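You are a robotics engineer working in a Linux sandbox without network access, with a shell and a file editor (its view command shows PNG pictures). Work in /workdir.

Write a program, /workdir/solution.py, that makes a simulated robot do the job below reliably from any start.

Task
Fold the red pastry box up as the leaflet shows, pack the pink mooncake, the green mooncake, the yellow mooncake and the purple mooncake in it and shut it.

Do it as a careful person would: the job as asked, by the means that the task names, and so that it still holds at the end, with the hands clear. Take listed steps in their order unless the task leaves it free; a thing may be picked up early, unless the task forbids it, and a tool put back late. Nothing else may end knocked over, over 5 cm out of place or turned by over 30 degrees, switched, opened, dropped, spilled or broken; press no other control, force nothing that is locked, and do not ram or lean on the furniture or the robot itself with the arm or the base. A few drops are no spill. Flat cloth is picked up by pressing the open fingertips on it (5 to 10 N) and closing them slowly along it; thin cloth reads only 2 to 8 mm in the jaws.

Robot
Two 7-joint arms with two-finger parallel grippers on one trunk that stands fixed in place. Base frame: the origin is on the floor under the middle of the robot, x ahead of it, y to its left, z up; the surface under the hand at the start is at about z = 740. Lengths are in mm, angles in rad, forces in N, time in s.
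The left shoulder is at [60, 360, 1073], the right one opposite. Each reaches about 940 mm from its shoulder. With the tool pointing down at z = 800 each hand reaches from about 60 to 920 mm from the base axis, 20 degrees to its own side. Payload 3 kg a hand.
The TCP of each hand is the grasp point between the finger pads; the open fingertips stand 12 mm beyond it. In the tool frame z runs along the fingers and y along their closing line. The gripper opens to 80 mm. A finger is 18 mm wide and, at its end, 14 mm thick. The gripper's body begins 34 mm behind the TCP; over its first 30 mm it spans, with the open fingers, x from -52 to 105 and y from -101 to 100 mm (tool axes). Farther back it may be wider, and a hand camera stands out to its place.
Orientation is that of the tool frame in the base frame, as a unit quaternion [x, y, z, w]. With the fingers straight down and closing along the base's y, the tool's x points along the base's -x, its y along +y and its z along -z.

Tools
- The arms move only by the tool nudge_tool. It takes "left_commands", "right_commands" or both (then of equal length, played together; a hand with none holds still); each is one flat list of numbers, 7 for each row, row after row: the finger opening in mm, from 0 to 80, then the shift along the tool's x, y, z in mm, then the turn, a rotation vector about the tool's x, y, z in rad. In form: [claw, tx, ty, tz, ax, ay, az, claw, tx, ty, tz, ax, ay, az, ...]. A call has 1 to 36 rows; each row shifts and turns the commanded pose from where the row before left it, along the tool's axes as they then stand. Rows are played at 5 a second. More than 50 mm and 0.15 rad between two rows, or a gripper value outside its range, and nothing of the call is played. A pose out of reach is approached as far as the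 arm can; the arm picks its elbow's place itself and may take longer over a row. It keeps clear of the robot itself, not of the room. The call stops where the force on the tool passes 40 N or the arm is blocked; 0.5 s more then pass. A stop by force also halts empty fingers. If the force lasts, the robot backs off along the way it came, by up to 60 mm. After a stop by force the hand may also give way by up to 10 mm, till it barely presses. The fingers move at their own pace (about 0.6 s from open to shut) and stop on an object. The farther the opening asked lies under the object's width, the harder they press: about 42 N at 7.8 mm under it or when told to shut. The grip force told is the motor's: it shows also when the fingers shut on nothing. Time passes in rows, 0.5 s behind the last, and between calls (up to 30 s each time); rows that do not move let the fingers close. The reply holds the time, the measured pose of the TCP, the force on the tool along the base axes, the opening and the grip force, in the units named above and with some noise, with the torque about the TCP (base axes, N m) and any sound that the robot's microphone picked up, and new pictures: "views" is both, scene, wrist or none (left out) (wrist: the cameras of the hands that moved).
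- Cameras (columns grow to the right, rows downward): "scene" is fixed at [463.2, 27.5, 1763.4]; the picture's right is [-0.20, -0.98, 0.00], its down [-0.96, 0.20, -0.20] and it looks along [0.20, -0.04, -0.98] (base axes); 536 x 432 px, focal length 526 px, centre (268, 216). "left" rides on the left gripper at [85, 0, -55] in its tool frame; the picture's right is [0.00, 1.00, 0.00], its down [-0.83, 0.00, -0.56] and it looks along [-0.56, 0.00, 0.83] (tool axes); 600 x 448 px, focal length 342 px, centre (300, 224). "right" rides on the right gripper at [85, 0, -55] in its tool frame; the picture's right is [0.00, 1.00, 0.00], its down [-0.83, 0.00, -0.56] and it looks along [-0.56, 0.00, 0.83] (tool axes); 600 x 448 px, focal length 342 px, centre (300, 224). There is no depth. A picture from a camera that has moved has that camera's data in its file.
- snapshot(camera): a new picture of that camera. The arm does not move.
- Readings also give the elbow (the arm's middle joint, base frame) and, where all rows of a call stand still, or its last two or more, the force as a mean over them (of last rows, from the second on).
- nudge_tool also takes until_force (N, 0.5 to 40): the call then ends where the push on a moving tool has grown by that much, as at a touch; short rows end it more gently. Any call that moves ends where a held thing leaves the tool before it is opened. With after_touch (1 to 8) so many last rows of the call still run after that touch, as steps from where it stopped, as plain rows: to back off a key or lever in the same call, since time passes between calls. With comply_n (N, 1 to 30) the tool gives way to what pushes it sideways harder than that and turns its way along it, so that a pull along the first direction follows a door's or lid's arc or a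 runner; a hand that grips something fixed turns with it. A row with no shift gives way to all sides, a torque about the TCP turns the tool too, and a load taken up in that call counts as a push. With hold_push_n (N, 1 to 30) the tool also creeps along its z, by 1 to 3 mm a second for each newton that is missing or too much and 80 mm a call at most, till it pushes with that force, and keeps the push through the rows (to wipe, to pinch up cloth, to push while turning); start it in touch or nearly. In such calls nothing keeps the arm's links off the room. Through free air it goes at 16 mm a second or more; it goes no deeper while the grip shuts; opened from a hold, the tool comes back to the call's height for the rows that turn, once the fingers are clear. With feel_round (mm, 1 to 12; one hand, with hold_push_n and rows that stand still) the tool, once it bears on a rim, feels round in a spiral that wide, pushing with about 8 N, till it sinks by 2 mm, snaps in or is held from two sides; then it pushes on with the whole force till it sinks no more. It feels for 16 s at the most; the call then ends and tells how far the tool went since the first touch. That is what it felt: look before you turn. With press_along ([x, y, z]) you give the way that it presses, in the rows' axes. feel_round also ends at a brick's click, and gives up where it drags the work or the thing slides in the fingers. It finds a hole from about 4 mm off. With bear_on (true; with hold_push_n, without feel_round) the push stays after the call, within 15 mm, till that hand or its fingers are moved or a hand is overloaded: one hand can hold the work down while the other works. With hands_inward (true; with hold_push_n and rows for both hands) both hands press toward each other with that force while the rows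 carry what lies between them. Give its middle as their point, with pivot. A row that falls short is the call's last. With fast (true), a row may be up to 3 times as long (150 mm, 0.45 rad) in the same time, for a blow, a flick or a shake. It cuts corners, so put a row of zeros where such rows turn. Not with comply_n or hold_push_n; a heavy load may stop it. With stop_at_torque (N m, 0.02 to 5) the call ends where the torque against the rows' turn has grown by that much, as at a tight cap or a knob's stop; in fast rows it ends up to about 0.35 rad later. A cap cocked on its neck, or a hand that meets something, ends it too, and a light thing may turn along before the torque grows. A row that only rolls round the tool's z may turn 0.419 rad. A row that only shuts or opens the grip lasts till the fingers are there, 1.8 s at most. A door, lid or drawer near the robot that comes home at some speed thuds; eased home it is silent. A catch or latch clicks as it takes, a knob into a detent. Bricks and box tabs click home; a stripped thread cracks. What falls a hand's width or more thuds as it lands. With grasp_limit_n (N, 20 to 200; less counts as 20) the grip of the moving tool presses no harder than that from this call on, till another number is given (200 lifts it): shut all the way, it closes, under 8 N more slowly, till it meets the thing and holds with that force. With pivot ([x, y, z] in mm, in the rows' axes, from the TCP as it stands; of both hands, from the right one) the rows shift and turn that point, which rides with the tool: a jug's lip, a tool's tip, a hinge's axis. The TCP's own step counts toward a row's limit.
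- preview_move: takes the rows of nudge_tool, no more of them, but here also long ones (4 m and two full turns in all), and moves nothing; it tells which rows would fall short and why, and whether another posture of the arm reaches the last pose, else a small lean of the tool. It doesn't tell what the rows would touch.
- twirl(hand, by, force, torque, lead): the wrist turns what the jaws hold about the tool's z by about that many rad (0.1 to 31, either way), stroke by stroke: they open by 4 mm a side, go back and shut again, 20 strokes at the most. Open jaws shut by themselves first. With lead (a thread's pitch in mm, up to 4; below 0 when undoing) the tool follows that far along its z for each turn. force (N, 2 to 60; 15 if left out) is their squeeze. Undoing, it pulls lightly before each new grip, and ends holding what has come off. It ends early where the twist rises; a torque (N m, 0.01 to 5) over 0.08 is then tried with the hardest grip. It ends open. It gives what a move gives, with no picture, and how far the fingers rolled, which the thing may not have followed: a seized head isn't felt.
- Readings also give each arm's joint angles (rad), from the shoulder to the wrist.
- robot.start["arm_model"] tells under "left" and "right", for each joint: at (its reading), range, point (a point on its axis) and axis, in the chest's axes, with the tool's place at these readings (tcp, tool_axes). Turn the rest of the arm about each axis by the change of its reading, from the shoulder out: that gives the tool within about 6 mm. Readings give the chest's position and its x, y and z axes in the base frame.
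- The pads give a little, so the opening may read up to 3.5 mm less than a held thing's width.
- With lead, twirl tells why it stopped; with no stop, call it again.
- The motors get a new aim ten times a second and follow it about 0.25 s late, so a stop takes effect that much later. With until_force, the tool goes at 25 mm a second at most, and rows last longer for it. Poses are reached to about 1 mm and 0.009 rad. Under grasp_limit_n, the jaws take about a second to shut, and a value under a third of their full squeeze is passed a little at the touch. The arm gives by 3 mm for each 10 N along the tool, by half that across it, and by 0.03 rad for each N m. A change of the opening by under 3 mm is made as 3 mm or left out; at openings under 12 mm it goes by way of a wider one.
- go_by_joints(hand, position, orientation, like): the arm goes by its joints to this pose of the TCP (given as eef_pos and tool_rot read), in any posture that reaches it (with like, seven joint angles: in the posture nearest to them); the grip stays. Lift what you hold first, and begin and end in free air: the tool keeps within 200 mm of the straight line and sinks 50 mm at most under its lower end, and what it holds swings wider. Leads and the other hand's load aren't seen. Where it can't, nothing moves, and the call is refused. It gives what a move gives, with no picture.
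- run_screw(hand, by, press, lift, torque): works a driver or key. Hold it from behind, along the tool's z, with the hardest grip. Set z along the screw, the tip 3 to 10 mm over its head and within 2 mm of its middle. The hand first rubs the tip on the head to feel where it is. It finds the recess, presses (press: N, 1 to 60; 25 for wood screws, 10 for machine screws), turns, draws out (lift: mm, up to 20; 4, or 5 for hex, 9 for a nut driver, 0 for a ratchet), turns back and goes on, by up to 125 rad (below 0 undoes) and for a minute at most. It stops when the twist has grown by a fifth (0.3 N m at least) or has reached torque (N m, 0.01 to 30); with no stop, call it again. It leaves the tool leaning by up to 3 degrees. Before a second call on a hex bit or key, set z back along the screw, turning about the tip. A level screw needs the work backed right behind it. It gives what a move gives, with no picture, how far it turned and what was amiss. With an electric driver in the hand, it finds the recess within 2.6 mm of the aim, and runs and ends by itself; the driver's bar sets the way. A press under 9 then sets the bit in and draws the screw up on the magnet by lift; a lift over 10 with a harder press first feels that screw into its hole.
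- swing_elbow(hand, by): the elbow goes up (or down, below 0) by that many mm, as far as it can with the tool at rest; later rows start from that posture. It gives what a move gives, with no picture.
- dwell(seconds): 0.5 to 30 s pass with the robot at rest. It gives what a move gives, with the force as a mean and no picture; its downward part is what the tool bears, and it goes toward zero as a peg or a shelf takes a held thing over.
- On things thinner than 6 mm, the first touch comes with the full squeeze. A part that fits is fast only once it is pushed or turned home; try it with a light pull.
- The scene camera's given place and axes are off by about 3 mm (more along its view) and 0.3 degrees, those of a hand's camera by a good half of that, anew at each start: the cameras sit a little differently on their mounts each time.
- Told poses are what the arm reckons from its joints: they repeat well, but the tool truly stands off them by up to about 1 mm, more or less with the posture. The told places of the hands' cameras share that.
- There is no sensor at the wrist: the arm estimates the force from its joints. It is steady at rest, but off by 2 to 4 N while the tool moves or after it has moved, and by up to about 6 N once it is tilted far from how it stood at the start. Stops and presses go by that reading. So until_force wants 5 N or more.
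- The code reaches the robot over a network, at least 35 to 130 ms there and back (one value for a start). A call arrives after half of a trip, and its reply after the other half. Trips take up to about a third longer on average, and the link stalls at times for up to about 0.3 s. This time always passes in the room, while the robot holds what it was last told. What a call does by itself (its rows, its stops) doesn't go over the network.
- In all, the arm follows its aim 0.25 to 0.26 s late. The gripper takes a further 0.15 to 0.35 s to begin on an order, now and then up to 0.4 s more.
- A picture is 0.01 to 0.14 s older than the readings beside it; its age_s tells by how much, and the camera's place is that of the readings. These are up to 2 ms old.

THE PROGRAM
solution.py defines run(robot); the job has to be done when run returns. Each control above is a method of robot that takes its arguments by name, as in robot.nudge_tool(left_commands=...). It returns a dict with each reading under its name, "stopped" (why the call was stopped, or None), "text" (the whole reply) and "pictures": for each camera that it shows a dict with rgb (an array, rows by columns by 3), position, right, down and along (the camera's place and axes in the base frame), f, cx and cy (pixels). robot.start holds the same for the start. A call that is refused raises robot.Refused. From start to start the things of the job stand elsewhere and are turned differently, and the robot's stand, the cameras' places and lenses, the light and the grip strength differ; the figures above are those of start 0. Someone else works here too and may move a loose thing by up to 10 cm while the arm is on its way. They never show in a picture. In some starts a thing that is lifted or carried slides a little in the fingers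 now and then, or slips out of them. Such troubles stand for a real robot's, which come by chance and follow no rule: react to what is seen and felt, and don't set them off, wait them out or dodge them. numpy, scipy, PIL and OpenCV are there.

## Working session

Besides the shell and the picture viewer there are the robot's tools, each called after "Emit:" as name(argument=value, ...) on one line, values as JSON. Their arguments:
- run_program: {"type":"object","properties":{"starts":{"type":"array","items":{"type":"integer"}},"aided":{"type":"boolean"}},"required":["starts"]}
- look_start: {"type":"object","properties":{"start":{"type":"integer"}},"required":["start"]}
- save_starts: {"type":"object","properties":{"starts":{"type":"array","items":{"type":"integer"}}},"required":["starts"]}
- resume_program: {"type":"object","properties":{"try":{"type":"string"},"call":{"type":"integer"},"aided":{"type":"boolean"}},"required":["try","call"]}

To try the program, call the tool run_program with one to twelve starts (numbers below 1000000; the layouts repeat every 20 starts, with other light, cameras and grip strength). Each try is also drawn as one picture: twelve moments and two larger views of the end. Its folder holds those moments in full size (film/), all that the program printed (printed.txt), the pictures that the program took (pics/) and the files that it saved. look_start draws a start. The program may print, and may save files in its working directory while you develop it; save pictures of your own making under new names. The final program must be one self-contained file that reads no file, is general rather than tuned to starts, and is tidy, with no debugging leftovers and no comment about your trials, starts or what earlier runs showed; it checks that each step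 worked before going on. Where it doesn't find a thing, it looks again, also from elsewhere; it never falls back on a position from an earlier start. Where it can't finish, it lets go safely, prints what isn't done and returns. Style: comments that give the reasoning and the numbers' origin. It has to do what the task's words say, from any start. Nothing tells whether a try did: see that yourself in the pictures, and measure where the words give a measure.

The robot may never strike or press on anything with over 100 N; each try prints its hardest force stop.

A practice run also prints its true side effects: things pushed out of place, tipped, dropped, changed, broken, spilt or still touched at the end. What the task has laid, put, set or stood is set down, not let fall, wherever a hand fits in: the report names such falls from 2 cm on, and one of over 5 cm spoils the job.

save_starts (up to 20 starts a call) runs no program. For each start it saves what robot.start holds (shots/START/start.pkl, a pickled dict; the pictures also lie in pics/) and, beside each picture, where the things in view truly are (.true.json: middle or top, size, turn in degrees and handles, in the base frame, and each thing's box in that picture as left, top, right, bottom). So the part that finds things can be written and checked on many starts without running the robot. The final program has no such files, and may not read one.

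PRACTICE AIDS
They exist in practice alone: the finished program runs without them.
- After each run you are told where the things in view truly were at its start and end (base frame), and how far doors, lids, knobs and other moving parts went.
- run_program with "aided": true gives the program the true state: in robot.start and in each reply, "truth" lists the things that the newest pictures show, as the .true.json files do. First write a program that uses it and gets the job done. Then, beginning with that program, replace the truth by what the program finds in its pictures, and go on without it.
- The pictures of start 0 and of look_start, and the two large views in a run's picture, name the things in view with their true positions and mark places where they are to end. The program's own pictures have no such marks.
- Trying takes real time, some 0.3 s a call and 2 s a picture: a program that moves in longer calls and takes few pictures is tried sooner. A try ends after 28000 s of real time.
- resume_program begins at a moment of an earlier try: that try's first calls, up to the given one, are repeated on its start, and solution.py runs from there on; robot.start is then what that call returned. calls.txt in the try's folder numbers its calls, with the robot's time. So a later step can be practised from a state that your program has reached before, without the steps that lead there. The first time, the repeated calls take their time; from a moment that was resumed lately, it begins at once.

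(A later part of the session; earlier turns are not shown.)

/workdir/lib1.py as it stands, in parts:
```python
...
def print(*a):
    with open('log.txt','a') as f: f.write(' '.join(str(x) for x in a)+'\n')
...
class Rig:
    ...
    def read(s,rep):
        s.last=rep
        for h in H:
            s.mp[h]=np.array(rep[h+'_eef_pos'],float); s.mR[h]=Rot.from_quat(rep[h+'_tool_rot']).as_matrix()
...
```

Emit:
run_program(starts=[400,403,405,406,409,411,413,414,418,419])

```text
start 400: the program ran to its end; ended at 1072 s after 639 calls; force stops 0; side effects: none; picture: runs/110_start400/film.png
truly, at the start (base frame, mm): red pastry box middle [637.0, -46.0, 750.0], turned -17.0 degrees; pink mooncake middle [537.0, 374.0, 760.0], turned -48.0 degrees; red pastry box inside top [637.0, -44.0, 752.0], turned -17.0 degrees; green mooncake middle [658.0, -292.0, 760.0], turned 19.0 degrees; yellow mooncake middle [760.0, 357.0, 760.0], turned -165.0 degrees; purple mooncake middle [766.0, -270.0, 760.0], turned 64.0 degrees; red pastry box left front ear middle [507.0, -119.0, 750.0], turned to -0.0 degrees (shut 90.0, open 0.0); red pastry box inner wall middle [588.0, -206.0, 750.0], turned to 0.0 degrees (shut 90.0, open 0.0); red pastry box wall top middle [597.0, -178.0, 750.0], turned to -0.0 degrees (shut 90.0, open 0.0); red pastry box front wall middle [605.0, -149.0, 750.0], turned to -0.0 degrees (shut 90.0, open 0.0); red pastry box left side middle [538.0, -16.0, 750.0], turned to -0.0 degrees (shut 90.0, open 0.0); red pastry box left lid wing middle [610.0, 187.0, 750.0], turned to 0.0 degrees (shut 90.0, open 0.0); red pastry box right front ear middle [704.0, -178.0, 750.0], turned to -0.0 degrees (shut 90.0, open 0.0);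 red pastry box lid flap middle [726.0, 251.0, 750.0], turned to 0.0 degrees (shut 90.0, open 0.0); red pastry box lid middle [698.0, 157.0, 750.0], turned to 0.0 degrees (shut 90.0, open 0.0); maple pastry board middle [652.0, 8.0, 744.0], turned -88.0 degrees
truly, at the end (base frame, mm): red pastry box wall top middle [581.0, -192.0, 804.0], turned to 90.0 degrees (shut 90.0, open 0.0); red pastry box front wall middle [581.0, -195.0, 777.0], turned to 89.5 degrees (shut 90.0, open 0.0); red pastry box inner wall middle [581.0, -188.0, 777.0], turned to 89.2 degrees (shut 90.0, open 0.0); red pastry box lid flap middle [581.0, -184.0, 776.0], turned to 85.7 degrees (shut 90.0, open 0.0); red pastry box lid middle [579.0, -107.0, 801.0], turned to 94.1 degrees (shut 90.0, open 0.0); red pastry box left lid wing middle [507.0, -111.0, 780.0], turned to 90.6 degrees (shut 90.0, open 0.0); red pastry box left side middle [503.0, -116.0, 777.0], turned to 90.2 degrees (shut 90.0, open 0.0); red pastry box right lid wing middle [650.0, -108.0, 780.0], turned to 92.8 degrees (shut 90.0, open 0.0); red pastry box right side middle [655.0, -112.0, 777.0], turned to 90.4 degrees (shut 90.0, open 0.0); red pastry box back wall middle [577.0, -31.0, 777.0], turned to 88.0 degrees (shut 90.0, open 0.0); maple pastry board middle [653.0, 8.0, 744.0], turned -88.0 degrees
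truly, parts that move: red pastry box left front ear turns from 90 (shut) to 0 (open) degrees: -0 at the start, -46.2 to 140.1 on the way, 89.6 at the end; red pastry box inner wall turns from 90 (shut) to 0 (open) degrees: 0 at the start, 0 to 109.8 on the way, 89.2 at the end; red pastry box wall top turns from 90 (shut) to 0 (open) degrees: -0 at the start, -0.1 to 90.1 on the way, 90 at the end; red pastry box front wall turns from 90 (shut) to 0 (open) degrees: -0 at the start, -0 to 90.6 on the way, 89.5 at the end; red pastry box left side turns from 90 (shut) to 0 (open) degrees: -0 at the start, -0 to 153.6 on the way, 90.2 at the end; red pastry box left lid wing turns from 90 (shut) to 0 (open) degrees: 0 at the start, 0 to 161.9 on the way, 90.6 at the end; red pastry box right front ear turns from 90 (shut) to 0 (open) degrees: -0 at the start, -10.2 to 143.9 on the way, 89.6 at the end; red pastry box lid flap turns from 90 (shut) to 0 (open) degrees: 0 at the start, -0.1 to 128.4 on the way, 85.7 at the end
The box is folded, packed and shut.

start 403: the program ran to its end; ended at 1028 s after 631 calls; force stops 0; side effects: none; picture: runs/110_start403/film.png
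truly, at the start (base frame, mm): red pastry box middle [587.0, 116.0, 750.0], turned 180.0 degrees; pink mooncake middle [513.0, 362.0, 760.0], turned 149.0 degrees; red pastry box inside top [587.0, 114.0, 752.0], turned 180.0 degrees; green mooncake middle [546.0, -371.0, 757.0], turned -61.0 degrees; yellow mooncake middle [737.0, 293.0, 760.0], turned -5.0 degrees; purple mooncake middle [748.0, -278.0, 759.0], turned -95.0 degrees; red pastry box lid flap middle [585.0, -194.0, 750.0], turned to 0.0 degrees (shut 90.0, open 0.0); red pastry box right front ear middle [484.0, 224.0, 750.0], turned to -0.0 degrees (shut 90.0, open 0.0); red pastry box front wall middle [587.0, 224.0, 750.0], turned to -0.0 degrees (shut 90.0, open 0.0); red pastry box wall top middle [588.0, 254.0, 750.0], turned to 0.0 degrees (shut 90.0, open 0.0); red pastry box inner wall middle [588.0, 283.0, 750.0], turned to 0.0 degrees (shut 90.0, open 0.0); red pastry box right side middle [484.0, 117.0, 750.0], turned to -0.0 degrees (shut 90.0, open 0.0); red pastry box lid middle [585.0, -95.0, 750.0], turned to 0.0 degrees (shut 90.0, open 0.0); red pastry box left lid wing middle [678.0, -99.0, 750.0], turned to 0.0 degrees (shut 90.0, open 0.0); red pastry box right lid wing middle [493.0, -98.0, 750.0], turned to 0.0 degrees (shut 90.0, open 0.0); red pastry box left front ear middle [690.0, 223.0, 750.0], turned to -0.0 degrees (shut 90.0, open 0.0)
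truly, at the end (base frame, mm): red pastry box middle [573.0, 120.0, 750.0], turned -179.0 degrees; red pastry box wall top middle [572.0, 199.0, 804.0], turned to 89.4 degrees (shut 90.0, open 0.0); red pastry box front wall middle [572.0, 202.0, 777.0], turned to 89.5 degrees (shut 90.0, open 0.0); red pastry box inner wall middle [572.0, 195.0, 777.0], turned to 89.8 degrees (shut 90.0, open 0.0); red pastry box lid flap middle [572.0, 191.0, 776.0], turned to 85.6 degrees (shut 90.0, open 0.0); red pastry box lid middle [573.0, 113.0, 801.0], turned to 94.2 degrees (shut 90.0, open 0.0); red pastry box right lid wing middle [501.0, 115.0, 780.0], turned to 89.7 degrees (shut 90.0, open 0.0); red pastry box right side middle [497.0, 119.0, 777.0], turned to 90.1 degrees (shut 90.0, open 0.0); red pastry box left lid wing middle [644.0, 117.0, 780.0], turned to 92.9 degrees (shut 90.0, open 0.0); red pastry box left side middle [649.0, 122.0, 777.0], turned to 91.4 degrees (shut 90.0, open 0.0); red pastry box back wall middle [575.0, 38.0, 777.0], turned to 87.8 degrees (shut 90.0, open 0.0); maple pastry board middle [587.0, 22.0, 744.0], turned -90.0 degrees; pastry box leaflet middle [934.0, -58.0, 873.0], turned -80.0 degrees
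truly, parts that move: red pastry box lid flap turns from 90 (shut) to 0 (open) degrees: 0 at the start, -0.1 to 128.6 on the way, 85.6 at the end; red pastry box right front ear turns from 90 (shut) to 0 (open) degrees: -0 at the start, -49.7 to 142.7 on the way, 89.6 at the end; red pastry box front wall turns from 90 (shut) to 0 (open) degrees: -0 at the start, -0.6 to 90.7 on the way, 89.5 at the end; red pastry box wall top turns from 90 (shut) to 0 (open) degrees: 0 at the start, 0 to 97.8 on the way, 89.4 at the end; red pastry box inner wall turns from 90 (shut) to 0 (open) degrees: 0 at the start, 0 to 109.4 on the way, 89.8 at the end; red pastry box right side turns from 90 (shut) to 0 (open) degrees: -0 at the start, -0 to 154.6 on the way, 90.1 at the end; red pastry box lid turns from 90 (shut) to 0 (open) degrees: 0 at the start, -5.3 to 94.2 on the way, 94.2 at the end; red pastry box left lid wing turns from 90 (shut) to 0 (open) degrees: 0 at the start, 0 to 159.1 on the way, 92.9 at the end
The box is folded, packed and shut.

start 405: the program ran to its end; ended at 1108 s after 633 calls; force stops 0; side effects: none; picture: runs/110_start405/film.png
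truly, at the start (base frame, mm): red pastry box middle [562.0, 80.0, 750.0], turned -179.0 degrees; pink mooncake middle [520.0, 307.0, 760.0], turned -91.0 degrees; red pastry box inside top [562.0, 79.0, 752.0], turned -179.0 degrees; green mooncake middle [597.0, -290.0, 760.0], turned 36.0 degrees; yellow mooncake middle [818.0, 183.0, 751.0], turned -34.0 degrees; purple mooncake middle [698.0, -333.0, 760.0], turned 116.0 degrees; red pastry box wall top middle [559.0, 218.0, 750.0], turned to -0.0 degrees (shut 90.0, open 0.0); red pastry box front wall middle [559.0, 188.0, 750.0], turned to -0.0 degrees (shut 90.0, open 0.0); red pastry box inner wall middle [558.0, 248.0, 750.0], turned to 0.0 degrees (shut 90.0, open 0.0); red pastry box right front ear middle [456.0, 186.0, 750.0], turned to -0.0 degrees (shut 90.0, open 0.0); red pastry box right side middle [459.0, 78.0, 750.0], turned to -0.0 degrees (shut 90.0, open 0.0); red pastry box left front ear middle [662.0, 190.0, 750.0], turned to -0.0 degrees (shut 90.0, open 0.0); red pastry box left side middle [665.0, 82.0, 750.0], turned to -0.0 degrees (shut 90.0, open 0.0); red pastry box lid flap middle [568.0, -229.0, 750.0], turned to 0.0 degrees (shut 90.0, open 0.0); maple pastry board middle [564.0, -13.0, 744.0], turned -89.0 degrees; red pastry box lid middle [566.0, -131.0, 750.0], turned to 0.0 degrees (shut 90.0, open 0.0)
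truly, at the end (base frame, mm): red pastry box middle [553.0, 67.0, 750.0], turned -178.0 degrees; red pastry box wall top middle [550.0, 146.0, 804.0], turned to 89.3 degrees (shut 90.0, open 0.0); red pastry box lid flap middle [550.0, 138.0, 781.0], turned to 87.5 degrees (shut 90.0, open 0.0); red pastry box front wall middle [550.0, 149.0, 777.0], turned to 89.5 degrees (shut 90.0, open 0.0); red pastry box inner wall middle [550.0, 142.0, 777.0], turned to 89.9 degrees (shut 90.0, open 0.0); red pastry box lid middle [553.0, 60.0, 803.0], turned to 92.3 degrees (shut 90.0, open 0.0); red pastry box right lid wing middle [481.0, 61.0, 783.0], turned to 90.5 degrees (shut 90.0, open 0.0); red pastry box right side middle [476.0, 65.0, 777.0], turned to 89.7 degrees (shut 90.0, open 0.0); red pastry box left lid wing middle [623.0, 66.0, 783.0], turned to 93.8 degrees (shut 90.0, open 0.0); red pastry box left side middle [628.0, 70.0, 777.0], turned to 91.4 degrees (shut 90.0, open 0.0); red pastry box back wall middle [555.0, -15.0, 777.0], turned to 87.9 degrees (shut 90.0, open 0.0); maple pastry board middle [564.0, -14.0, 744.0], turned -89.0 degrees; pastry box leaflet middle [889.0, -101.0, 873.0], turned -101.0 degrees
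truly, parts that move: red pastry box wall top turns from 90 (shut) to 0 (open) degrees: -0 at the start, -0.1 to 97.9 on the way, 89.3 at the end; red pastry box front wall turns from 90 (shut) to 0 (open) degrees: -0 at the start, -2.8 to 90.6 on the way, 89.5 at the end; red pastry box inner wall turns from 90 (shut) to 0 (open) degrees: 0 at the start, 0 to 110.4 on the way, 89.9 at the end; red pastry box right front ear turns from 90 (shut) to 0 (open) degrees: -0 at the start, -46.9 to 144 on the way, 89.6 at the end; red pastry box right side turns from 90 (shut) to 0 (open) degrees: -0 at the start, -0 to 153.7 on the way, 89.7 at the end; red pastry box left front ear turns from 90 (shut) to 0 (open) degrees: -0 at the start, -14.5 to 143.5 on the way, 89.6 at the end; red pastry box left side turns from 90 (shut) to 0 (open) degrees: -0 at the start, -0 to 151 on the way, 91.4 at the end; red pastry box lid flap turns from 90 (shut) to 0 (open) degrees: 0 at the start, -0.1 to 130.5 on the way, 87.5 at the end
The box is folded, packed and shut.

start 406: the program ran to its end; ended at 1067 s after 633 calls; force stops 0; side effects: none; picture: runs/110_start406/film.png
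truly, at the start (base frame, mm): red pastry box middle [691.0, -56.0, 750.0], turned 7.0 degrees; pink mooncake middle [630.0, 320.0, 760.0], turned 18.0 degrees; red pastry box inside top [690.0, -54.0, 752.0], turned 7.0 degrees; green mooncake middle [654.0, -318.0, 760.0], turned -150.0 degrees; yellow mooncake middle [797.0, 311.0, 760.0], turned -126.0 degrees; purple mooncake middle [778.0, -303.0, 760.0], turned -68.0 degrees; red pastry box lid flap middle [652.0, 251.0, 750.0], turned to 0.0 degrees (shut 90.0, open 0.0); red pastry box lid middle [664.0, 154.0, 750.0], turned to 0.0 degrees (shut 90.0, open 0.0); red pastry box left lid wing middle [572.0, 145.0, 750.0], turned to 0.0 degrees (shut 90.0, open 0.0); red pastry box right lid wing middle [755.0, 168.0, 750.0], turned to 0.0 degrees (shut 90.0, open 0.0); red pastry box back wall middle [677.0, 51.0, 750.0], turned to -0.0 degrees (shut 90.0, open 0.0); red pastry box left front ear middle [602.0, -176.0, 750.0], turned to -0.0 degrees (shut 90.0, open 0.0); red pastry box left back ear middle [575.0, 38.0, 750.0], turned to 0.0 degrees (shut 90.0, open 0.0); red pastry box right back ear middle [779.0, 64.0, 750.0], turned to 0.0 degrees (shut 90.0, open 0.0); red pastry box inner wall middle [712.0, -222.0, 750.0], turned to 0.0 degrees (shut 90.0, open 0.0); red pastry box wall top middle [708.0, -193.0, 750.0], turned to -0.0 degrees (shut 90.0, open 0.0)
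truly, at the end (base frame, mm): red pastry box wall top middle [581.0, -234.0, 803.0], turned to 90.6 degrees (shut 90.0, open 0.0); red pastry box front wall middle [581.0, -237.0, 777.0], turned to 89.5 degrees (shut 90.0, open 0.0); red pastry box inner wall middle [581.0, -230.0, 777.0], turned to 88.6 degrees (shut 90.0, open 0.0); red pastry box lid flap middle [581.0, -225.0, 775.0], turned to 85.1 degrees (shut 90.0, open 0.0); red pastry box lid middle [581.0, -148.0, 800.0], turned to 94.7 degrees (shut 90.0, open 0.0); red pastry box left lid wing middle [509.0, -150.0, 780.0], turned to 90.0 degrees (shut 90.0, open 0.0); red pastry box left side middle [504.0, -155.0, 777.0], turned to 90.3 degrees (shut 90.0, open 0.0); red pastry box right lid wing middle [651.0, -150.0, 780.0], turned to 95.0 degrees (shut 90.0, open 0.0); red pastry box right side middle [657.0, -155.0, 777.0], turned to 91.4 degrees (shut 90.0, open 0.0); red pastry box back wall middle [581.0, -72.0, 777.0], turned to 87.8 degrees (shut 90.0, open 0.0); maple pastry board middle [671.0, 10.0, 744.0], turned -91.0 degrees
truly, parts that move: red pastry box lid flap turns from 90 (shut) to 0 (open) degrees: 0 at the start, -0.1 to 125.9 on the way, 85.1 at the end; red pastry box lid turns from 90 (shut) to 0 (open) degrees: 0 at the start, -6.9 to 94.7 on the way, 94.7 at the end; red pastry box left lid wing turns from 90 (shut) to 0 (open) degrees: 0 at the start, 0 to 162.1 on the way, 90 at the end; red pastry box right lid wing turns from 90 (shut) to 0 (open) degrees: 0 at the start, 0 to 162.9 on the way, 95 at the end; red pastry box back wall turns from 90 (shut) to 0 (open) degrees: -0 at the start, -1.3 to 90.5 on the way, 87.8 at the end; red pastry box left front ear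 turns from 90 (shut) to 0 (open) degrees: -0 at the start, -47.5 to 142.6 on the way, 89.6 at the end; red pastry box left back ear turns from 90 (shut) to 0 (open) degrees: 0 at the start, -47.9 to 160.3 on the way, 89.5 at the end; red pastry box right back ear turns from 90 (shut) to 0 (open) degrees: 0 at the start, -28.6 to 158.8 on the way, 89.5 at the end
The box is folded, packed and shut.

start 409: the program ran to its end; ended at 1165 s after 664 calls; force stops 0; side effects: none; picture: runs/110_start409/film.png
truly, at the start (base frame, mm): red pastry box middle [562.0, 203.0, 750.0], turned -179.0 degrees; pink mooncake middle [457.0, 459.0, 760.0], turned 132.0 degrees; red pastry box inside top [562.0, 201.0, 752.0], turned -179.0 degrees; green mooncake middle [543.0, -248.0, 760.0], turned -122.0 degrees; yellow mooncake middle [664.0, 446.0, 760.0], turned -27.0 degrees; purple mooncake middle [618.0, -170.0, 760.0], turned -161.0 degrees; red pastry box right lid wing middle [471.0, -12.0, 750.0], turned to 0.0 degrees (shut 90.0, open 0.0); red pastry box lid flap middle [565.0, -106.0, 750.0], turned to 0.0 degrees (shut 90.0, open 0.0); red pastry box lid middle [564.0, -8.0, 750.0], turned to 0.0 degrees (shut 90.0, open 0.0); red pastry box right front ear middle [458.0, 310.0, 750.0], turned to -0.0 degrees (shut 90.0, open 0.0); red pastry box right back ear middle [460.0, 95.0, 750.0], turned to 0.0 degrees (shut 90.0, open 0.0); red pastry box left lid wing middle [656.0, -11.0, 750.0], turned to 0.0 degrees (shut 90.0, open 0.0); red pastry box back wall middle [563.0, 95.0, 750.0], turned to -0.0 degrees (shut 90.0, open 0.0); red pastry box inner wall middle [560.0, 371.0, 750.0], turned to 0.0 degrees (shut 90.0, open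 0.0); red pastry box wall top middle [560.0, 341.0, 750.0], turned to -0.0 degrees (shut 90.0, open 0.0); red pastry box front wall middle [561.0, 311.0, 750.0], turned to -0.0 degrees (shut 90.0, open 0.0)
truly, at the end (base frame, mm): red pastry box middle [505.0, 219.0, 750.0], turned 178.0 degrees; red pastry box inside top [505.0, 217.0, 752.0], turned 178.0 degrees; red pastry box wall top middle [507.0, 297.0, 803.0], turned to 90.6 degrees (shut 90.0, open 0.0); red pastry box front wall middle [507.0, 301.0, 777.0], turned to 89.5 degrees (shut 90.0, open 0.0); red pastry box inner wall middle [507.0, 293.0, 777.0], turned to 88.7 degrees (shut 90.0, open 0.0); red pastry box lid flap middle [507.0, 289.0, 775.0], turned to 85.1 degrees (shut 90.0, open 0.0); red pastry box lid middle [505.0, 212.0, 800.0], turned to 94.7 degrees (shut 90.0, open 0.0); red pastry box right lid wing middle [433.0, 216.0, 780.0], turned to 90.3 degrees (shut 90.0, open 0.0); red pastry box right side middle [428.0, 221.0, 777.0], turned to 89.9 degrees (shut 90.0, open 0.0); red pastry box left lid wing middle [574.0, 212.0, 780.0], turned to 96.7 degrees (shut 90.0, open 0.0); red pastry box left side middle [581.0, 216.0, 777.0], turned to 91.3 degrees (shut 90.0, open 0.0); red pastry box back wall middle [502.0, 136.0, 777.0], turned to 87.8 degrees (shut 90.0, open 0.0); maple pastry board middle [563.0, 109.0, 744.0], turned -89.0 degrees; pastry box leaflet middle [880.0, 162.0, 873.0], turned -99.0 degrees
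truly, parts that move: red pastry box right lid wing turns from 90 (shut) to 0 (open) degrees: 0 at the start, 0 to 164.1 on the way, 90.3 at the end; red pastry box lid flap turns from 90 (shut) to 0 (open) degrees: 0 at the start, -0.1 to 127.6 on the way, 85.1 at the end; red pastry box lid turns from 90 (shut) to 0 (open) degrees: 0 at the start, -4.8 to 94.7 on the way, 94.7 at the end; red pastry box right front ear turns from 90 (shut) to 0 (open) degrees: -0 at the start, -48.7 to 144.6 on the way, 89.6 at the end; red pastry box right back ear turns from 90 (shut) to 0 (open) degrees: 0 at the start, -49 to 161 on the way, 89.6 at the end; red pastry box left lid wing turns from 90 (shut) to 0 (open) degrees: 0 at the start, 0 to 165.4 on the way, 96.7 at the end; red pastry box back wall turns from 90 (shut) to 0 (open) degrees: -0 at the start, -2.4 to 90.6 on the way, 87.8 at the end; red pastry box inner wall turns from 90 (shut) to 0 (open) degrees: 0 at the start, 0 to 110.1 on the way, 88.7 at the end
packing the pink mooncake: the pink mooncake is not where it was
The box is folded, packed and shut.

start 411: the program ran to its end; ended at 1125 s after 648 calls; force stops 0; side effects: none; picture: runs/110_start411/film.png
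truly, at the start (base frame, mm): red pastry box middle [592.0, 276.0, 750.0], turned 179.0 degrees; pink mooncake middle [494.0, 531.0, 760.0], turned -163.0 degrees; red pastry box inside top [592.0, 274.0, 752.0], turned 179.0 degrees; green mooncake middle [595.0, -204.0, 759.0], turned 23.0 degrees; yellow mooncake middle [735.0, 465.0, 760.0], turned -164.0 degrees; purple mooncake middle [749.0, -154.0, 759.0], turned 172.0 degrees; red pastry box right front ear middle [490.0, 385.0, 750.0], turned to -0.0 degrees (shut 90.0, open 0.0); red pastry box lid flap middle [587.0, -34.0, 750.0], turned to 0.0 degrees (shut 90.0, open 0.0); red pastry box wall top middle [594.0, 414.0, 750.0], turned to 0.0 degrees (shut 90.0, open 0.0); red pastry box front wall middle [593.0, 384.0, 750.0], turned to -0.0 degrees (shut 90.0, open 0.0); red pastry box right lid wing middle [496.0, 62.0, 750.0], turned to 0.0 degrees (shut 90.0, open 0.0); red pastry box inner wall middle [594.0, 443.0, 750.0], turned to 0.0 degrees (shut 90.0, open 0.0); red pastry box right side middle [489.0, 277.0, 750.0], turned to -0.0 degrees (shut 90.0, open 0.0); red pastry box lid middle [588.0, 64.0, 750.0], turned to 0.0 degrees (shut 90.0, open 0.0); red pastry box left front ear middle [696.0, 381.0, 750.0], turned to -0.0 degrees (shut 90.0, open 0.0); red pastry box right back ear middle [487.0, 170.0, 750.0], turned to 0.0 degrees (shut 90.0, open 0.0)
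truly, at the end (base frame, mm): red pastry box wall top middle [516.0, 294.0, 803.0], turned to 90.6 degrees (shut 90.0, open 0.0); red pastry box front wall middle [516.0, 298.0, 777.0], turned to 89.5 degrees (shut 90.0, open 0.0); red pastry box lid flap middle [516.0, 286.0, 778.0], turned to 86.6 degrees (shut 90.0, open 0.0); red pastry box inner wall middle [516.0, 291.0, 777.0], turned to 88.6 degrees (shut 90.0, open 0.0); red pastry box lid middle [516.0, 209.0, 802.0], turned to 93.2 degrees (shut 90.0, open 0.0); red pastry box right lid wing middle [444.0, 212.0, 781.0], turned to 89.9 degrees (shut 90.0, open 0.0); red pastry box right side middle [439.0, 216.0, 777.0], turned to 89.7 degrees (shut 90.0, open 0.0); red pastry box left lid wing middle [586.0, 212.0, 781.0], turned to 94.6 degrees (shut 90.0, open 0.0); red pastry box left side middle [591.0, 215.0, 777.0], turned to 91.4 degrees (shut 90.0, open 0.0); red pastry box back wall middle [515.0, 133.0, 777.0], turned to 88.0 degrees (shut 90.0, open 0.0); maple pastry board middle [591.0, 182.0, 744.0], turned -91.0 degrees; pastry box leaflet middle [906.0, 183.0, 873.0], turned -88.0 degrees
truly, parts that move: red pastry box right front ear turns from 90 (shut) to 0 (open) degrees: -0 at the start, -50.7 to 144.2 on the way, 89.6 at the end; red pastry box lid flap turns from 90 (shut) to 0 (open) degrees: 0 at the start, -0.1 to 127.6 on the way, 86.6 at the end; red pastry box wall top turns from 90 (shut) to 0 (open) degrees: 0 at the start, -0.1 to 97.8 on the way, 90.6 at the end; red pastry box front wall turns from 90 (shut) to 0 (open) degrees: -0 at the start, -1.3 to 90.7 on the way, 89.5 at the end; red pastry box right lid wing turns from 90 (shut) to 0 (open) degrees: 0 at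 the start, 0 to 162.2 on the way, 89.9 at the end; red pastry box inner wall turns from 90 (shut) to 0 (open) degrees: 0 at the start, 0 to 110.1 on the way, 88.6 at the end; red pastry box right side turns from 90 (shut) to 0 (open) degrees: -0 at the start, -0 to 154.9 on the way, 89.7 at the end; red pastry box lid turns from 90 (shut) to 0 (open) degrees: 0 at the start, -6.4 to 93.2 on the way, 93.2 at the end
The box is folded, packed and shut.

start 413: the program ran to its end; ended at 989 s after 611 calls; force stops 0; side effects: none; picture: runs/110_start413/film.png
truly, at the start (base frame, mm): red pastry box middle [511.0, 96.0, 750.0], turned 169.0 degrees; pink mooncake middle [395.0, 320.0, 760.0], turned -162.0 degrees; red pastry box inside top [511.0, 95.0, 752.0], turned 169.0 degrees; green mooncake middle [409.0, -340.0, 760.0], turned 13.0 degrees; yellow mooncake middle [662.0, 328.0, 757.0], turned -18.0 degrees; purple mooncake middle [638.0, -425.0, 760.0], turned -75.0 degrees; red pastry box front wall middle [532.0, 202.0, 750.0], turned to -0.0 degrees (shut 90.0, open 0.0); red pastry box wall top middle [538.0, 232.0, 750.0], turned to 0.0 degrees (shut 90.0, open 0.0); red pastry box left lid wing middle [559.0, -132.0, 750.0], turned to 0.0 degrees (shut 90.0, open 0.0); red pastry box inner wall middle [544.0, 261.0, 750.0], turned to 0.0 degrees (shut 90.0, open 0.0); red pastry box right front ear middle [431.0, 222.0, 750.0], turned to -0.0 degrees (shut 90.0, open 0.0); red pastry box left front ear middle [633.0, 181.0, 750.0], turned to -0.0 degrees (shut 90.0, open 0.0); red pastry box right side middle [410.0, 117.0, 750.0], turned to -0.0 degrees (shut 90.0, open 0.0); pastry box leaflet middle [845.0, -65.0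, 873.0], turned -77.0 degrees; red pastry box lid flap middle [450.0, -207.0, 750.0], turned to 0.0 degrees (shut 90.0, open 0.0); red pastry box left side middle [612.0, 76.0, 750.0], turned to -0.0 degrees (shut 90.0, open 0.0)
truly, at the end (base frame, mm): red pastry box wall top middle [503.0, 178.0, 804.0], turned to 89.6 degrees (shut 90.0, open 0.0); red pastry box front wall middle [503.0, 181.0, 777.0], turned to 89.5 degrees (shut 90.0, open 0.0); red pastry box inner wall middle [503.0, 174.0, 777.0], turned to 89.6 degrees (shut 90.0, open 0.0); red pastry box lid flap middle [503.0, 169.0, 775.0], turned to 85.2 degrees (shut 90.0, open 0.0); red pastry box lid middle [506.0, 92.0, 800.0], turned to 94.6 degrees (shut 90.0, open 0.0); red pastry box right lid wing middle [434.0, 92.0, 780.0], turned to 89.7 degrees (shut 90.0, open 0.0); red pastry box right side middle [430.0, 96.0, 777.0], turned to 89.7 degrees (shut 90.0, open 0.0); red pastry box left lid wing middle [576.0, 98.0, 780.0], turned to 96.1 degrees (shut 90.0, open 0.0); red pastry box left side middle [582.0, 102.0, 777.0], turned to 91.4 degrees (shut 90.0, open 0.0); maple pastry board middle [502.0, -51.0, 744.0], turned -88.0 degrees; red pastry box back wall middle [509.0, 17.0, 777.0], turned to 87.8 degrees (shut 90.0, open 0.0); pastry box leaflet middle [845.0, -65.0, 873.0], turned -77.0 degrees
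truly, parts that move: red pastry box front wall turns from 90 (shut) to 0 (open) degrees: -0 at the start, -0.4 to 90.6 on the way, 89.5 at the end; red pastry box wall top turns from 90 (shut) to 0 (open) degrees: 0 at the start, 0 to 97.6 on the way, 89.6 at the end; red pastry box left lid wing turns from 90 (shut) to 0 (open) degrees: 0 at the start, 0 to 164.5 on the way, 96.1 at the end; red pastry box inner wall turns from 90 (shut) to 0 (open) degrees: 0 at the start, 0 to 109.6 on the way, 89.6 at the end; red pastry box right front ear turns from 90 (shut) to 0 (open) degrees: -0 at the start, -60 to 144.3 on the way, 89.6 at the end; red pastry box left front ear turns from 90 (shut) to 0 (open) degrees: -0 at the start, -11.6 to 144.3 on the way, 89.6 at the end; red pastry box right side turns from 90 (shut) to 0 (open) degrees: -0 at the start, -0 to 157.5 on the way, 89.7 at the end; red pastry box lid flap turns from 90 (shut) to 0 (open) degrees: 0 at the start, -0.1 to 129.7 on the way, 85.2 at the end
The box is folded, packed and shut.

start 414: the program ran to its end; ended at 1117 s after 649 calls; force stops 0; side effects: none; picture: runs/110_start414/film.png
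truly, at the start (base frame, mm): red pastry box middle [562.0, 101.0, 750.0], turned 175.0 degrees; pink mooncake middle [486.0, 382.0, 760.0], turned -46.0 degrees; red pastry box inside top [562.0, 100.0, 752.0], turned 175.0 degrees; green mooncake middle [548.0, -315.0, 760.0], turned -94.0 degrees; yellow mooncake middle [709.0, 347.0, 760.0], turned -29.0 degrees; purple mooncake middle [720.0, -279.0, 760.0], turned -105.0 degrees; red pastry box left lid wing middle [634.0, -121.0, 750.0], turned to 0.0 degrees (shut 90.0, open 0.0); red pastry box lid middle [542.0, -109.0, 750.0], turned to 0.0 degrees (shut 90.0, open 0.0); red pastry box left back ear middle [654.0, -15.0, 750.0], turned to 0.0 degrees (shut 90.0, open 0.0); red pastry box lid flap middle [533.0, -207.0, 750.0], turned to 0.0 degrees (shut 90.0, open 0.0); red pastry box inner wall middle [578.0, 268.0, 750.0], turned to 0.0 degrees (shut 90.0, open 0.0); red pastry box back wall middle [552.0, -6.0, 750.0], turned to -0.0 degrees (shut 90.0, open 0.0); red pastry box wall top middle [575.0, 239.0, 750.0], turned to -0.0 degrees (shut 90.0, open 0.0); maple pastry board middle [591.0, 20.0, 744.0], turned -89.0 degrees; red pastry box front wall middle [572.0, 209.0, 750.0], turned to -0.0 degrees (shut 90.0, open 0.0); red pastry box left front ear middle [675.0, 199.0, 750.0], turned to -0.0 degrees (shut 90.0, open 0.0)
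truly, at the end (base frame, mm): red pastry box wall top middle [566.0, 213.0, 804.0], turned to 89.6 degrees (shut 90.0, open 0.0); red pastry box front wall middle [565.0, 217.0, 777.0], turned to 89.5 degrees (shut 90.0, open 0.0); red pastry box inner wall middle [566.0, 210.0, 777.0], turned to 89.6 degrees (shut 90.0, open 0.0); red pastry box lid flap middle [566.0, 205.0, 775.0], turned to 85.3 degrees (shut 90.0, open 0.0); red pastry box lid middle [574.0, 128.0, 800.0], turned to 94.5 degrees (shut 90.0, open 0.0); red pastry box right lid wing middle [502.0, 124.0, 780.0], turned to 90.3 degrees (shut 90.0, open 0.0); red pastry box right side middle [497.0, 128.0, 777.0], turned to 90.2 degrees (shut 90.0, open 0.0); red pastry box left lid wing middle [644.0, 138.0, 780.0], turned to 95.5 degrees (shut 90.0, open 0.0); red pastry box left side middle [649.0, 143.0, 777.0], turned to 91.4 degrees (shut 90.0, open 0.0); red pastry box back wall middle [582.0, 53.0, 777.0], turned to 87.8 degrees (shut 90.0, open 0.0); maple pastry board middle [592.0, 20.0, 744.0], turned -89.0 degrees; pastry box leaflet middle [920.0, 23.0, 873.0], turned -86.0 degrees
truly, parts that move: red pastry box left lid wing turns from 90 (shut) to 0 (open) degrees: 0 at the start, 0 to 162.8 on the way, 95.5 at the end; red pastry box lid turns from 90 (shut) to 0 (open) degrees: 0 at the start, -5 to 94.5 on the way, 94.5 at the end; red pastry box left back ear turns from 90 (shut) to 0 (open) degrees: 0 at the start, -31.2 to 159.7 on the way, 90.2 at the end; red pastry box lid flap turns from 90 (shut) to 0 (open) degrees: 0 at the start, -0.1 to 129.8 on the way, 85.3 at the end; red pastry box inner wall turns from 90 (shut) to 0 (open) degrees: 0 at the start, 0 to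 110.3 on the way, 89.6 at the end; red pastry box back wall turns from 90 (shut) to 0 (open) degrees: -0 at the start, -0.8 to 90.6 on the way, 87.8 at the end; red pastry box wall top turns from 90 (shut) to 0 (open) degrees: -0 at the start, -0.1 to 97.8 on the way, 89.6 at the end; red pastry box front wall turns from 90 (shut) to 0 (open) degrees: -0 at the start, -0.8 to 90.6 on the way, 89.5 at the end
The box is folded, packed and shut.

start 418: the program ran to its end; ended at 1046 s after 629 calls; force stops 0; side effects: none; picture: runs/110_start418/film.png
truly, at the start (base frame, mm): red pastry box middle [541.0, 82.0, 750.0], turned -180.0 degrees; pink mooncake middle [523.0, 375.0, 758.0], turned 55.0 degrees; red pastry box inside top [541.0, 80.0, 752.0], turned -180.0 degrees; green mooncake middle [510.0, -372.0, 760.0], turned -172.0 degrees; yellow mooncake middle [833.0, 339.0, 751.0], turned -36.0 degrees; purple mooncake middle [651.0, -374.0, 760.0], turned 104.0 degrees; red pastry box right lid wing middle [450.0, -133.0, 750.0], turned to 0.0 degrees (shut 90.0, open 0.0); red pastry box lid flap middle [543.0, -227.0, 750.0], turned to 0.0 degrees (shut 90.0, open 0.0); red pastry box lid middle [542.0, -129.0, 750.0], turned to 0.0 degrees (shut 90.0, open 0.0); red pastry box left lid wing middle [635.0, -132.0, 750.0], turned to 0.0 degrees (shut 90.0, open 0.0); red pastry box back wall middle [542.0, -26.0, 750.0], turned to -0.0 degrees (shut 90.0, open 0.0); red pastry box right back ear middle [439.0, -26.0, 750.0], turned to 0.0 degrees (shut 90.0, open 0.0); red pastry box inner wall middle [539.0, 250.0, 750.0], turned to 0.0 degrees (shut 90.0, open 0.0); red pastry box wall top middle [540.0, 220.0, 750.0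], turned to 0.0 degrees (shut 90.0, open 0.0); maple pastry board middle [541.0, -12.0, 744.0], turned -90.0 degrees; red pastry box right front ear middle [437.0, 189.0, 750.0], turned to -0.0 degrees (shut 90.0, open 0.0)
truly, at the end (base frame, mm): red pastry box middle [509.0, 116.0, 750.0], turned -178.0 degrees; red pastry box wall top middle [507.0, 194.0, 804.0], turned to 89.3 degrees (shut 90.0, open 0.0); red pastry box front wall middle [507.0, 197.0, 777.0], turned to 89.5 degrees (shut 90.0, open 0.0); red pastry box inner wall middle [507.0, 190.0, 777.0], turned to 89.9 degrees (shut 90.0, open 0.0); red pastry box lid flap middle [507.0, 186.0, 776.0], turned to 85.6 degrees (shut 90.0, open 0.0); red pastry box lid middle [509.0, 109.0, 801.0], turned to 94.2 degrees (shut 90.0, open 0.0); red pastry box right lid wing middle [438.0, 109.0, 780.0], turned to 90.4 degrees (shut 90.0, open 0.0); red pastry box right side middle [433.0, 113.0, 777.0], turned to 90.0 degrees (shut 90.0, open 0.0); red pastry box left lid wing middle [579.0, 114.0, 780.0], turned to 95.8 degrees (shut 90.0, open 0.0); red pastry box left side middle [585.0, 118.0, 777.0], turned to 91.4 degrees (shut 90.0, open 0.0); red pastry box back wall middle [512.0, 33.0, 777.0], turned to 87.8 degrees (shut 90.0, open 0.0); maple pastry board middle [542.0, -12.0, 744.0], turned -90.0 degrees; pastry box leaflet middle [838.0, -80.0, 873.0], turned -89.0 degrees
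truly, parts that move: red pastry box right lid wing turns from 90 (shut) to 0 (open) degrees: 0 at the start, 0 to 163 on the way, 90.4 at the end; red pastry box lid flap turns from 90 (shut) to 0 (open) degrees: 0 at the start, -0.1 to 129.4 on the way, 85.6 at the end; red pastry box lid turns from 90 (shut) to 0 (open) degrees: 0 at the start, -6.3 to 94.2 on the way, 94.2 at the end; red pastry box left lid wing turns from 90 (shut) to 0 (open) degrees: 0 at the start, 0 to 163.8 on the way, 95.8 at the end; red pastry box back wall turns from 90 (shut) to 0 (open) degrees: -0 at the start, -1 to 90.6 on the way, 87.8 at the end; red pastry box right back ear turns from 90 (shut) to 0 (open) degrees: 0 at the start, -51 to 161.8 on the way, 90.7 at the end; red pastry box inner wall turns from 90 (shut) to 0 (open) degrees: 0 at the start, 0 to 109.2 on the way, 89.9 at the end; red pastry box wall top turns from 90 (shut) to 0 (open) degrees: 0 at the start, -0.1 to 97.8 on the way, 89.3 at the end
The box is folded, packed and shut.

start 419: the program ran to its end; ended at 1197 s after 735 calls; force stops 0; side effects: none; picture: runs/110_start419/film.png
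truly, at the start (base frame, mm): red pastry box middle [548.0, 89.0, 750.0], turned 25.0 degrees; pink mooncake middle [488.0, 483.0, 760.0], turned -124.0 degrees; red pastry box inside top [548.0, 91.0, 752.0], turned 25.0 degrees; green mooncake middle [464.0, -190.0, 760.0], turned 136.0 degrees; yellow mooncake middle [685.0, 254.0, 760.0], turned -88.0 degrees; purple mooncake middle [676.0, -165.0, 760.0], turned -101.0 degrees; red pastry box lid flap middle [419.0, 370.0, 750.0], turned to 0.0 degrees (shut 90.0, open 0.0); red pastry box right lid wing middle [543.0, 323.0, 750.0], turned to 0.0 degrees (shut 90.0, open 0.0); red pastry box lid middle [460.0, 281.0, 750.0], turned to -0.0 degrees (shut 90.0, open 0.0); red pastry box left lid wing middle [375.0, 245.0, 750.0], turned to 0.0 degrees (shut 90.0, open 0.0); red pastry box back wall middle [503.0, 187.0, 750.0], turned to -0.0 degrees (shut 90.0, open 0.0); red pastry box right back ear middle [597.0, 230.0, 750.0], turned to 0.0 degrees (shut 90.0, open 0.0); red pastry box left back ear middle [410.0, 144.0, 750.0], turned to 0.0 degrees (shut 90.0, open 0.0); red pastry box inner wall middle [619.0, -63.0, 750.0], turned to 0.0 degrees (shut 90.0, open 0.0); red pastry box left front ear middle [500.0, -52.0, 750.0], turned to -0.0 degrees (shut 90.0, open 0.0); red pastry box wall top middle [606.0, -36.0, 750.0], turned to -0.0 degrees (shut 90.0, open 0.0)
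truly, at the end (base frame, mm): red pastry box wall top middle [481.0, -127.0, 804.0], turned to 89.3 degrees (shut 90.0, open 0.0); red pastry box front wall middle [481.0, -131.0, 777.0], turned to 89.5 degrees (shut 90.0, open 0.0); red pastry box lid flap middle [481.0, -119.0, 778.0], turned to 86.4 degrees (shut 90.0, open 0.0); red pastry box inner wall middle [481.0, -124.0, 777.0], turned to 89.9 degrees (shut 90.0, open 0.0); red pastry box lid middle [481.0, -42.0, 802.0], turned to 93.4 degrees (shut 90.0, open 0.0); red pastry box left lid wing middle [409.0, -45.0, 781.0], turned to 90.2 degrees (shut 90.0, open 0.0); red pastry box left side middle [404.0, -49.0, 777.0], turned to 89.9 degrees (shut 90.0, open 0.0); red pastry box right lid wing middle [551.0, -44.0, 781.0], turned to 94.3 degrees (shut 90.0, open 0.0); red pastry box right side middle [557.0, -49.0, 777.0], turned to 91.3 degrees (shut 90.0, open 0.0); maple pastry board middle [531.0, 105.0, 744.0], turned -89.0 degrees; red pastry box back wall middle [480.0, 34.0, 777.0], turned to 87.7 degrees (shut 90.0, open 0.0)
truly, parts that move: red pastry box lid flap turns from 90 (shut) to 0 (open) degrees: 0 at the start, -0.1 to 130.5 on the way, 86.4 at the end; red pastry box right lid wing turns from 90 (shut) to 0 (open) degrees: 0 at the start, 0 to 161.3 on the way, 94.3 at the end; red pastry box lid turns from 90 (shut) to 0 (open) degrees: -0 at the start, -7.3 to 93.5 on the way, 93.4 at the end; red pastry box left lid wing turns from 90 (shut) to 0 (open) degrees: 0 at the start, 0 to 164.2 on the way, 90.2 at the end; red pastry box back wall turns from 90 (shut) to 0 (open) degrees: -0 at the start, -1.1 to 90.6 on the way, 87.7 at the end; red pastry box right back ear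 turns from 90 (shut) to 0 (open) degrees: 0 at the start, -26.6 to 159.9 on the way, 89.9 at the end; red pastry box left back ear turns from 90 (shut) to 0 (open) degrees: 0 at the start, -50.2 to 161.2 on the way, 89.8 at the end; red pastry box inner wall turns from 90 (shut) to 0 (open) degrees: 0 at the start, 0 to 110.7 on the way, 89.9 at the end
packing the green mooncake: the fingers get no hold on the green mooncake
The box is folded, packed and shut.
```

```bash
cd /workdir && cmp solution.py final_110.py && echo same; for d in runs/110_*; do cmp -s $d/solution.py solution.py || echo "differs $d"; done; tail -n 3 runs/110_*/printed.txt | grep -v "^$" | paste -sd' ' | sed 's/==> /\n/g'; ls runs/110_start400/pics/*.png | tail -14 | xargs -n1 basename | tr '\n' ' '; ls runs/110_start400/film
python3 - <<'E'
import glob
from PIL import Image, ImageDraw
R=sorted(glob.glob('runs/110_*'))
W,H=300,224
M=Image.new('RGB',(W*5,H*4))
for i,d in enumerate(R):
    P=sorted(glob.glob(d+'/pics/*.png'))
    sc=[k for k,p in enumerate(P) if 'scene' in p]
    # first hand picture after the last cake's scene picture, and the last picture of all
    a=P[sc[-1]+1]; b=P[-1]
    for r,p in enumerate((a,b)):
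        im=Image.open(p).convert('RGB').resize((W,H)); ImageDraw.Draw(im).text((4,4),d[-3:]+' '+p.split('/')[-1],fill='white')
        M.paste(im,((i%5)*W,((i//5)*2+r)*H))
M.save('v/end110.png')
E
```

```text
same

runs/110_start400/printed.txt <== The box is folded, packed and shut. 
runs/110_start403/printed.txt <== The box is folded, packed and shut. 
runs/110_start405/printed.txt <== The box is folded, packed and shut. 
runs/110_start406/printed.txt <== The box is folded, packed and shut. 
runs/110_start409/printed.txt <== packing the pink mooncake: the pink mooncake is not where it was The box is folded, packed and shut. 
runs/110_start411/printed.txt <== The box is folded, packed and shut. 
runs/110_start413/printed.txt <== The box is folded, packed and shut. 
runs/110_start414/printed.txt <== The box is folded, packed and shut. 
runs/110_start418/printed.txt <== The box is folded, packed and shut. 
runs/110_start419/printed.txt <== packing the green mooncake: the fingers get no hold on the green mooncake The box is folded, packed and shut.
572_left.png 573_right.png 576_right.png 578_right.png 630_right.png 632_right.png 633_scene.png 639_left.png 640_right.png 654_left.png 655_right.png 660_left.png 692_left.png 693_right.png 00_0s.png
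01_38s.png
02_93s.png
03_139s.png
04_200s.png
05_287s.png
06_443s.png
07_608s.png
08_735s.png
09_833s.png
10_965s.png
11_1072s.png
```

```bash
cd /workdir && python3 - <<'E'
import ast,re
s=open('solution.py').read(); t=ast.parse(s)
names=set()
for n in ast.walk(t):
    if isinstance(n,(ast.FunctionDef,ast.ClassDef)): names.add(n.name)
for n in t.body:
    if isinstance(n,ast.Assign):
        for x in ast.walk(n):
            if isinstance(x,ast.Name) and isinstance(x.ctx,ast.Store): names.add(x.id)
    if isinstance(n,(ast.Import,ast.ImportFrom)):
        for a in n.names: names.add(a.asname or a.name)
print('used once:',[n for n in names if len(re.findall(r'\b'+re.escape(n)+r'\b',s))<2])
E
grep -n -i "truth\|pickle\|debug\|todo\|trial\|start [0-9]\|earlier run\|print(" solution.py; wc -l solution.py
```

```text
used once: []
1703:                print(f"{name}: {trouble}")
1714:            print("Not done:", ", ".join(name for name, *_ in steps[done:]))
1716:    print("The box is folded, packed and shut.")
1716 solution.py
```

View /workdir/v/end110.png

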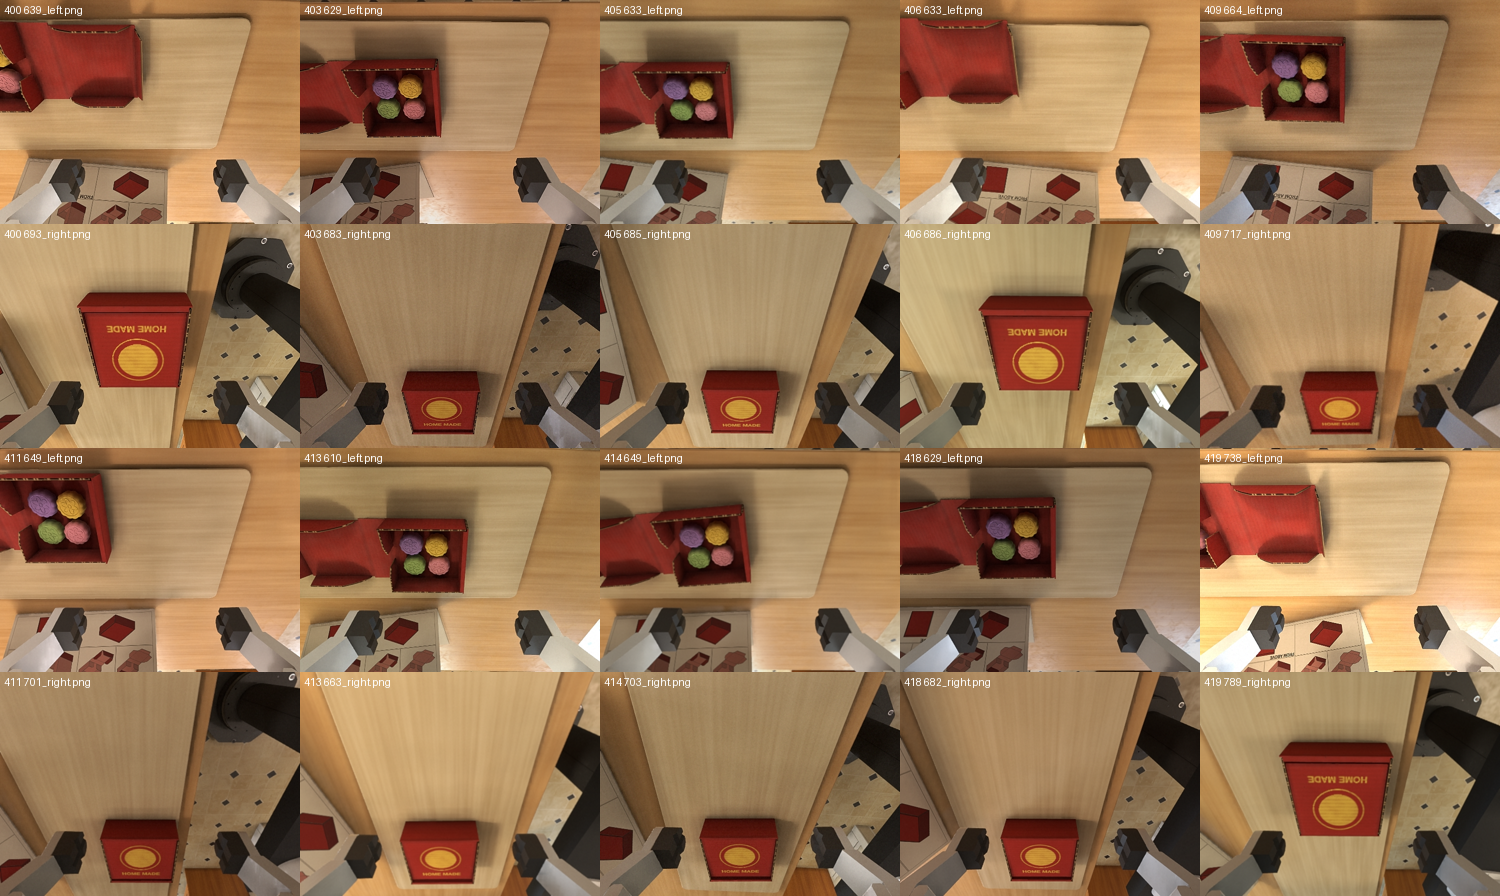

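```bash
cd /workdir && python3 - <<'E'
import glob
from PIL import Image, ImageDraw
M=Image.new('RGB',(450*3,336))
for i,s in enumerate((400,406,419)):
    P=sorted(glob.glob(f'runs/110_start{s}/pics/*.png'))
    sc=[k for k,p in enumerate(P) if 'scene' in p]; p=P[sc[-1]+2]
    im=Image.open(p).convert('RGB').resize((450,336)); ImageDraw.Draw(im).text((4,4),f'{s} '+p.split('/')[-1],fill='white'); M.paste(im,(450*i,0))
M.save('v/end110b.png')
E
cmp solution.py final_110.py && echo installed
```

```text
installed
```

View /workdir/v/end110b.png

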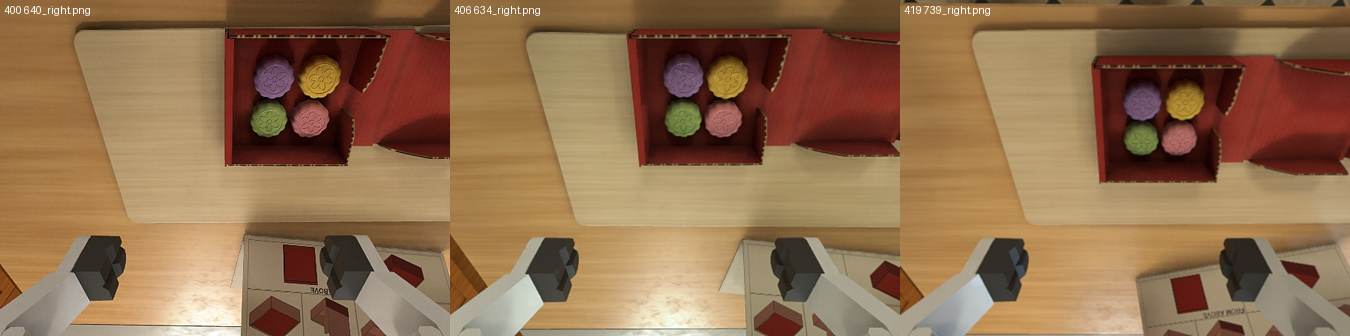

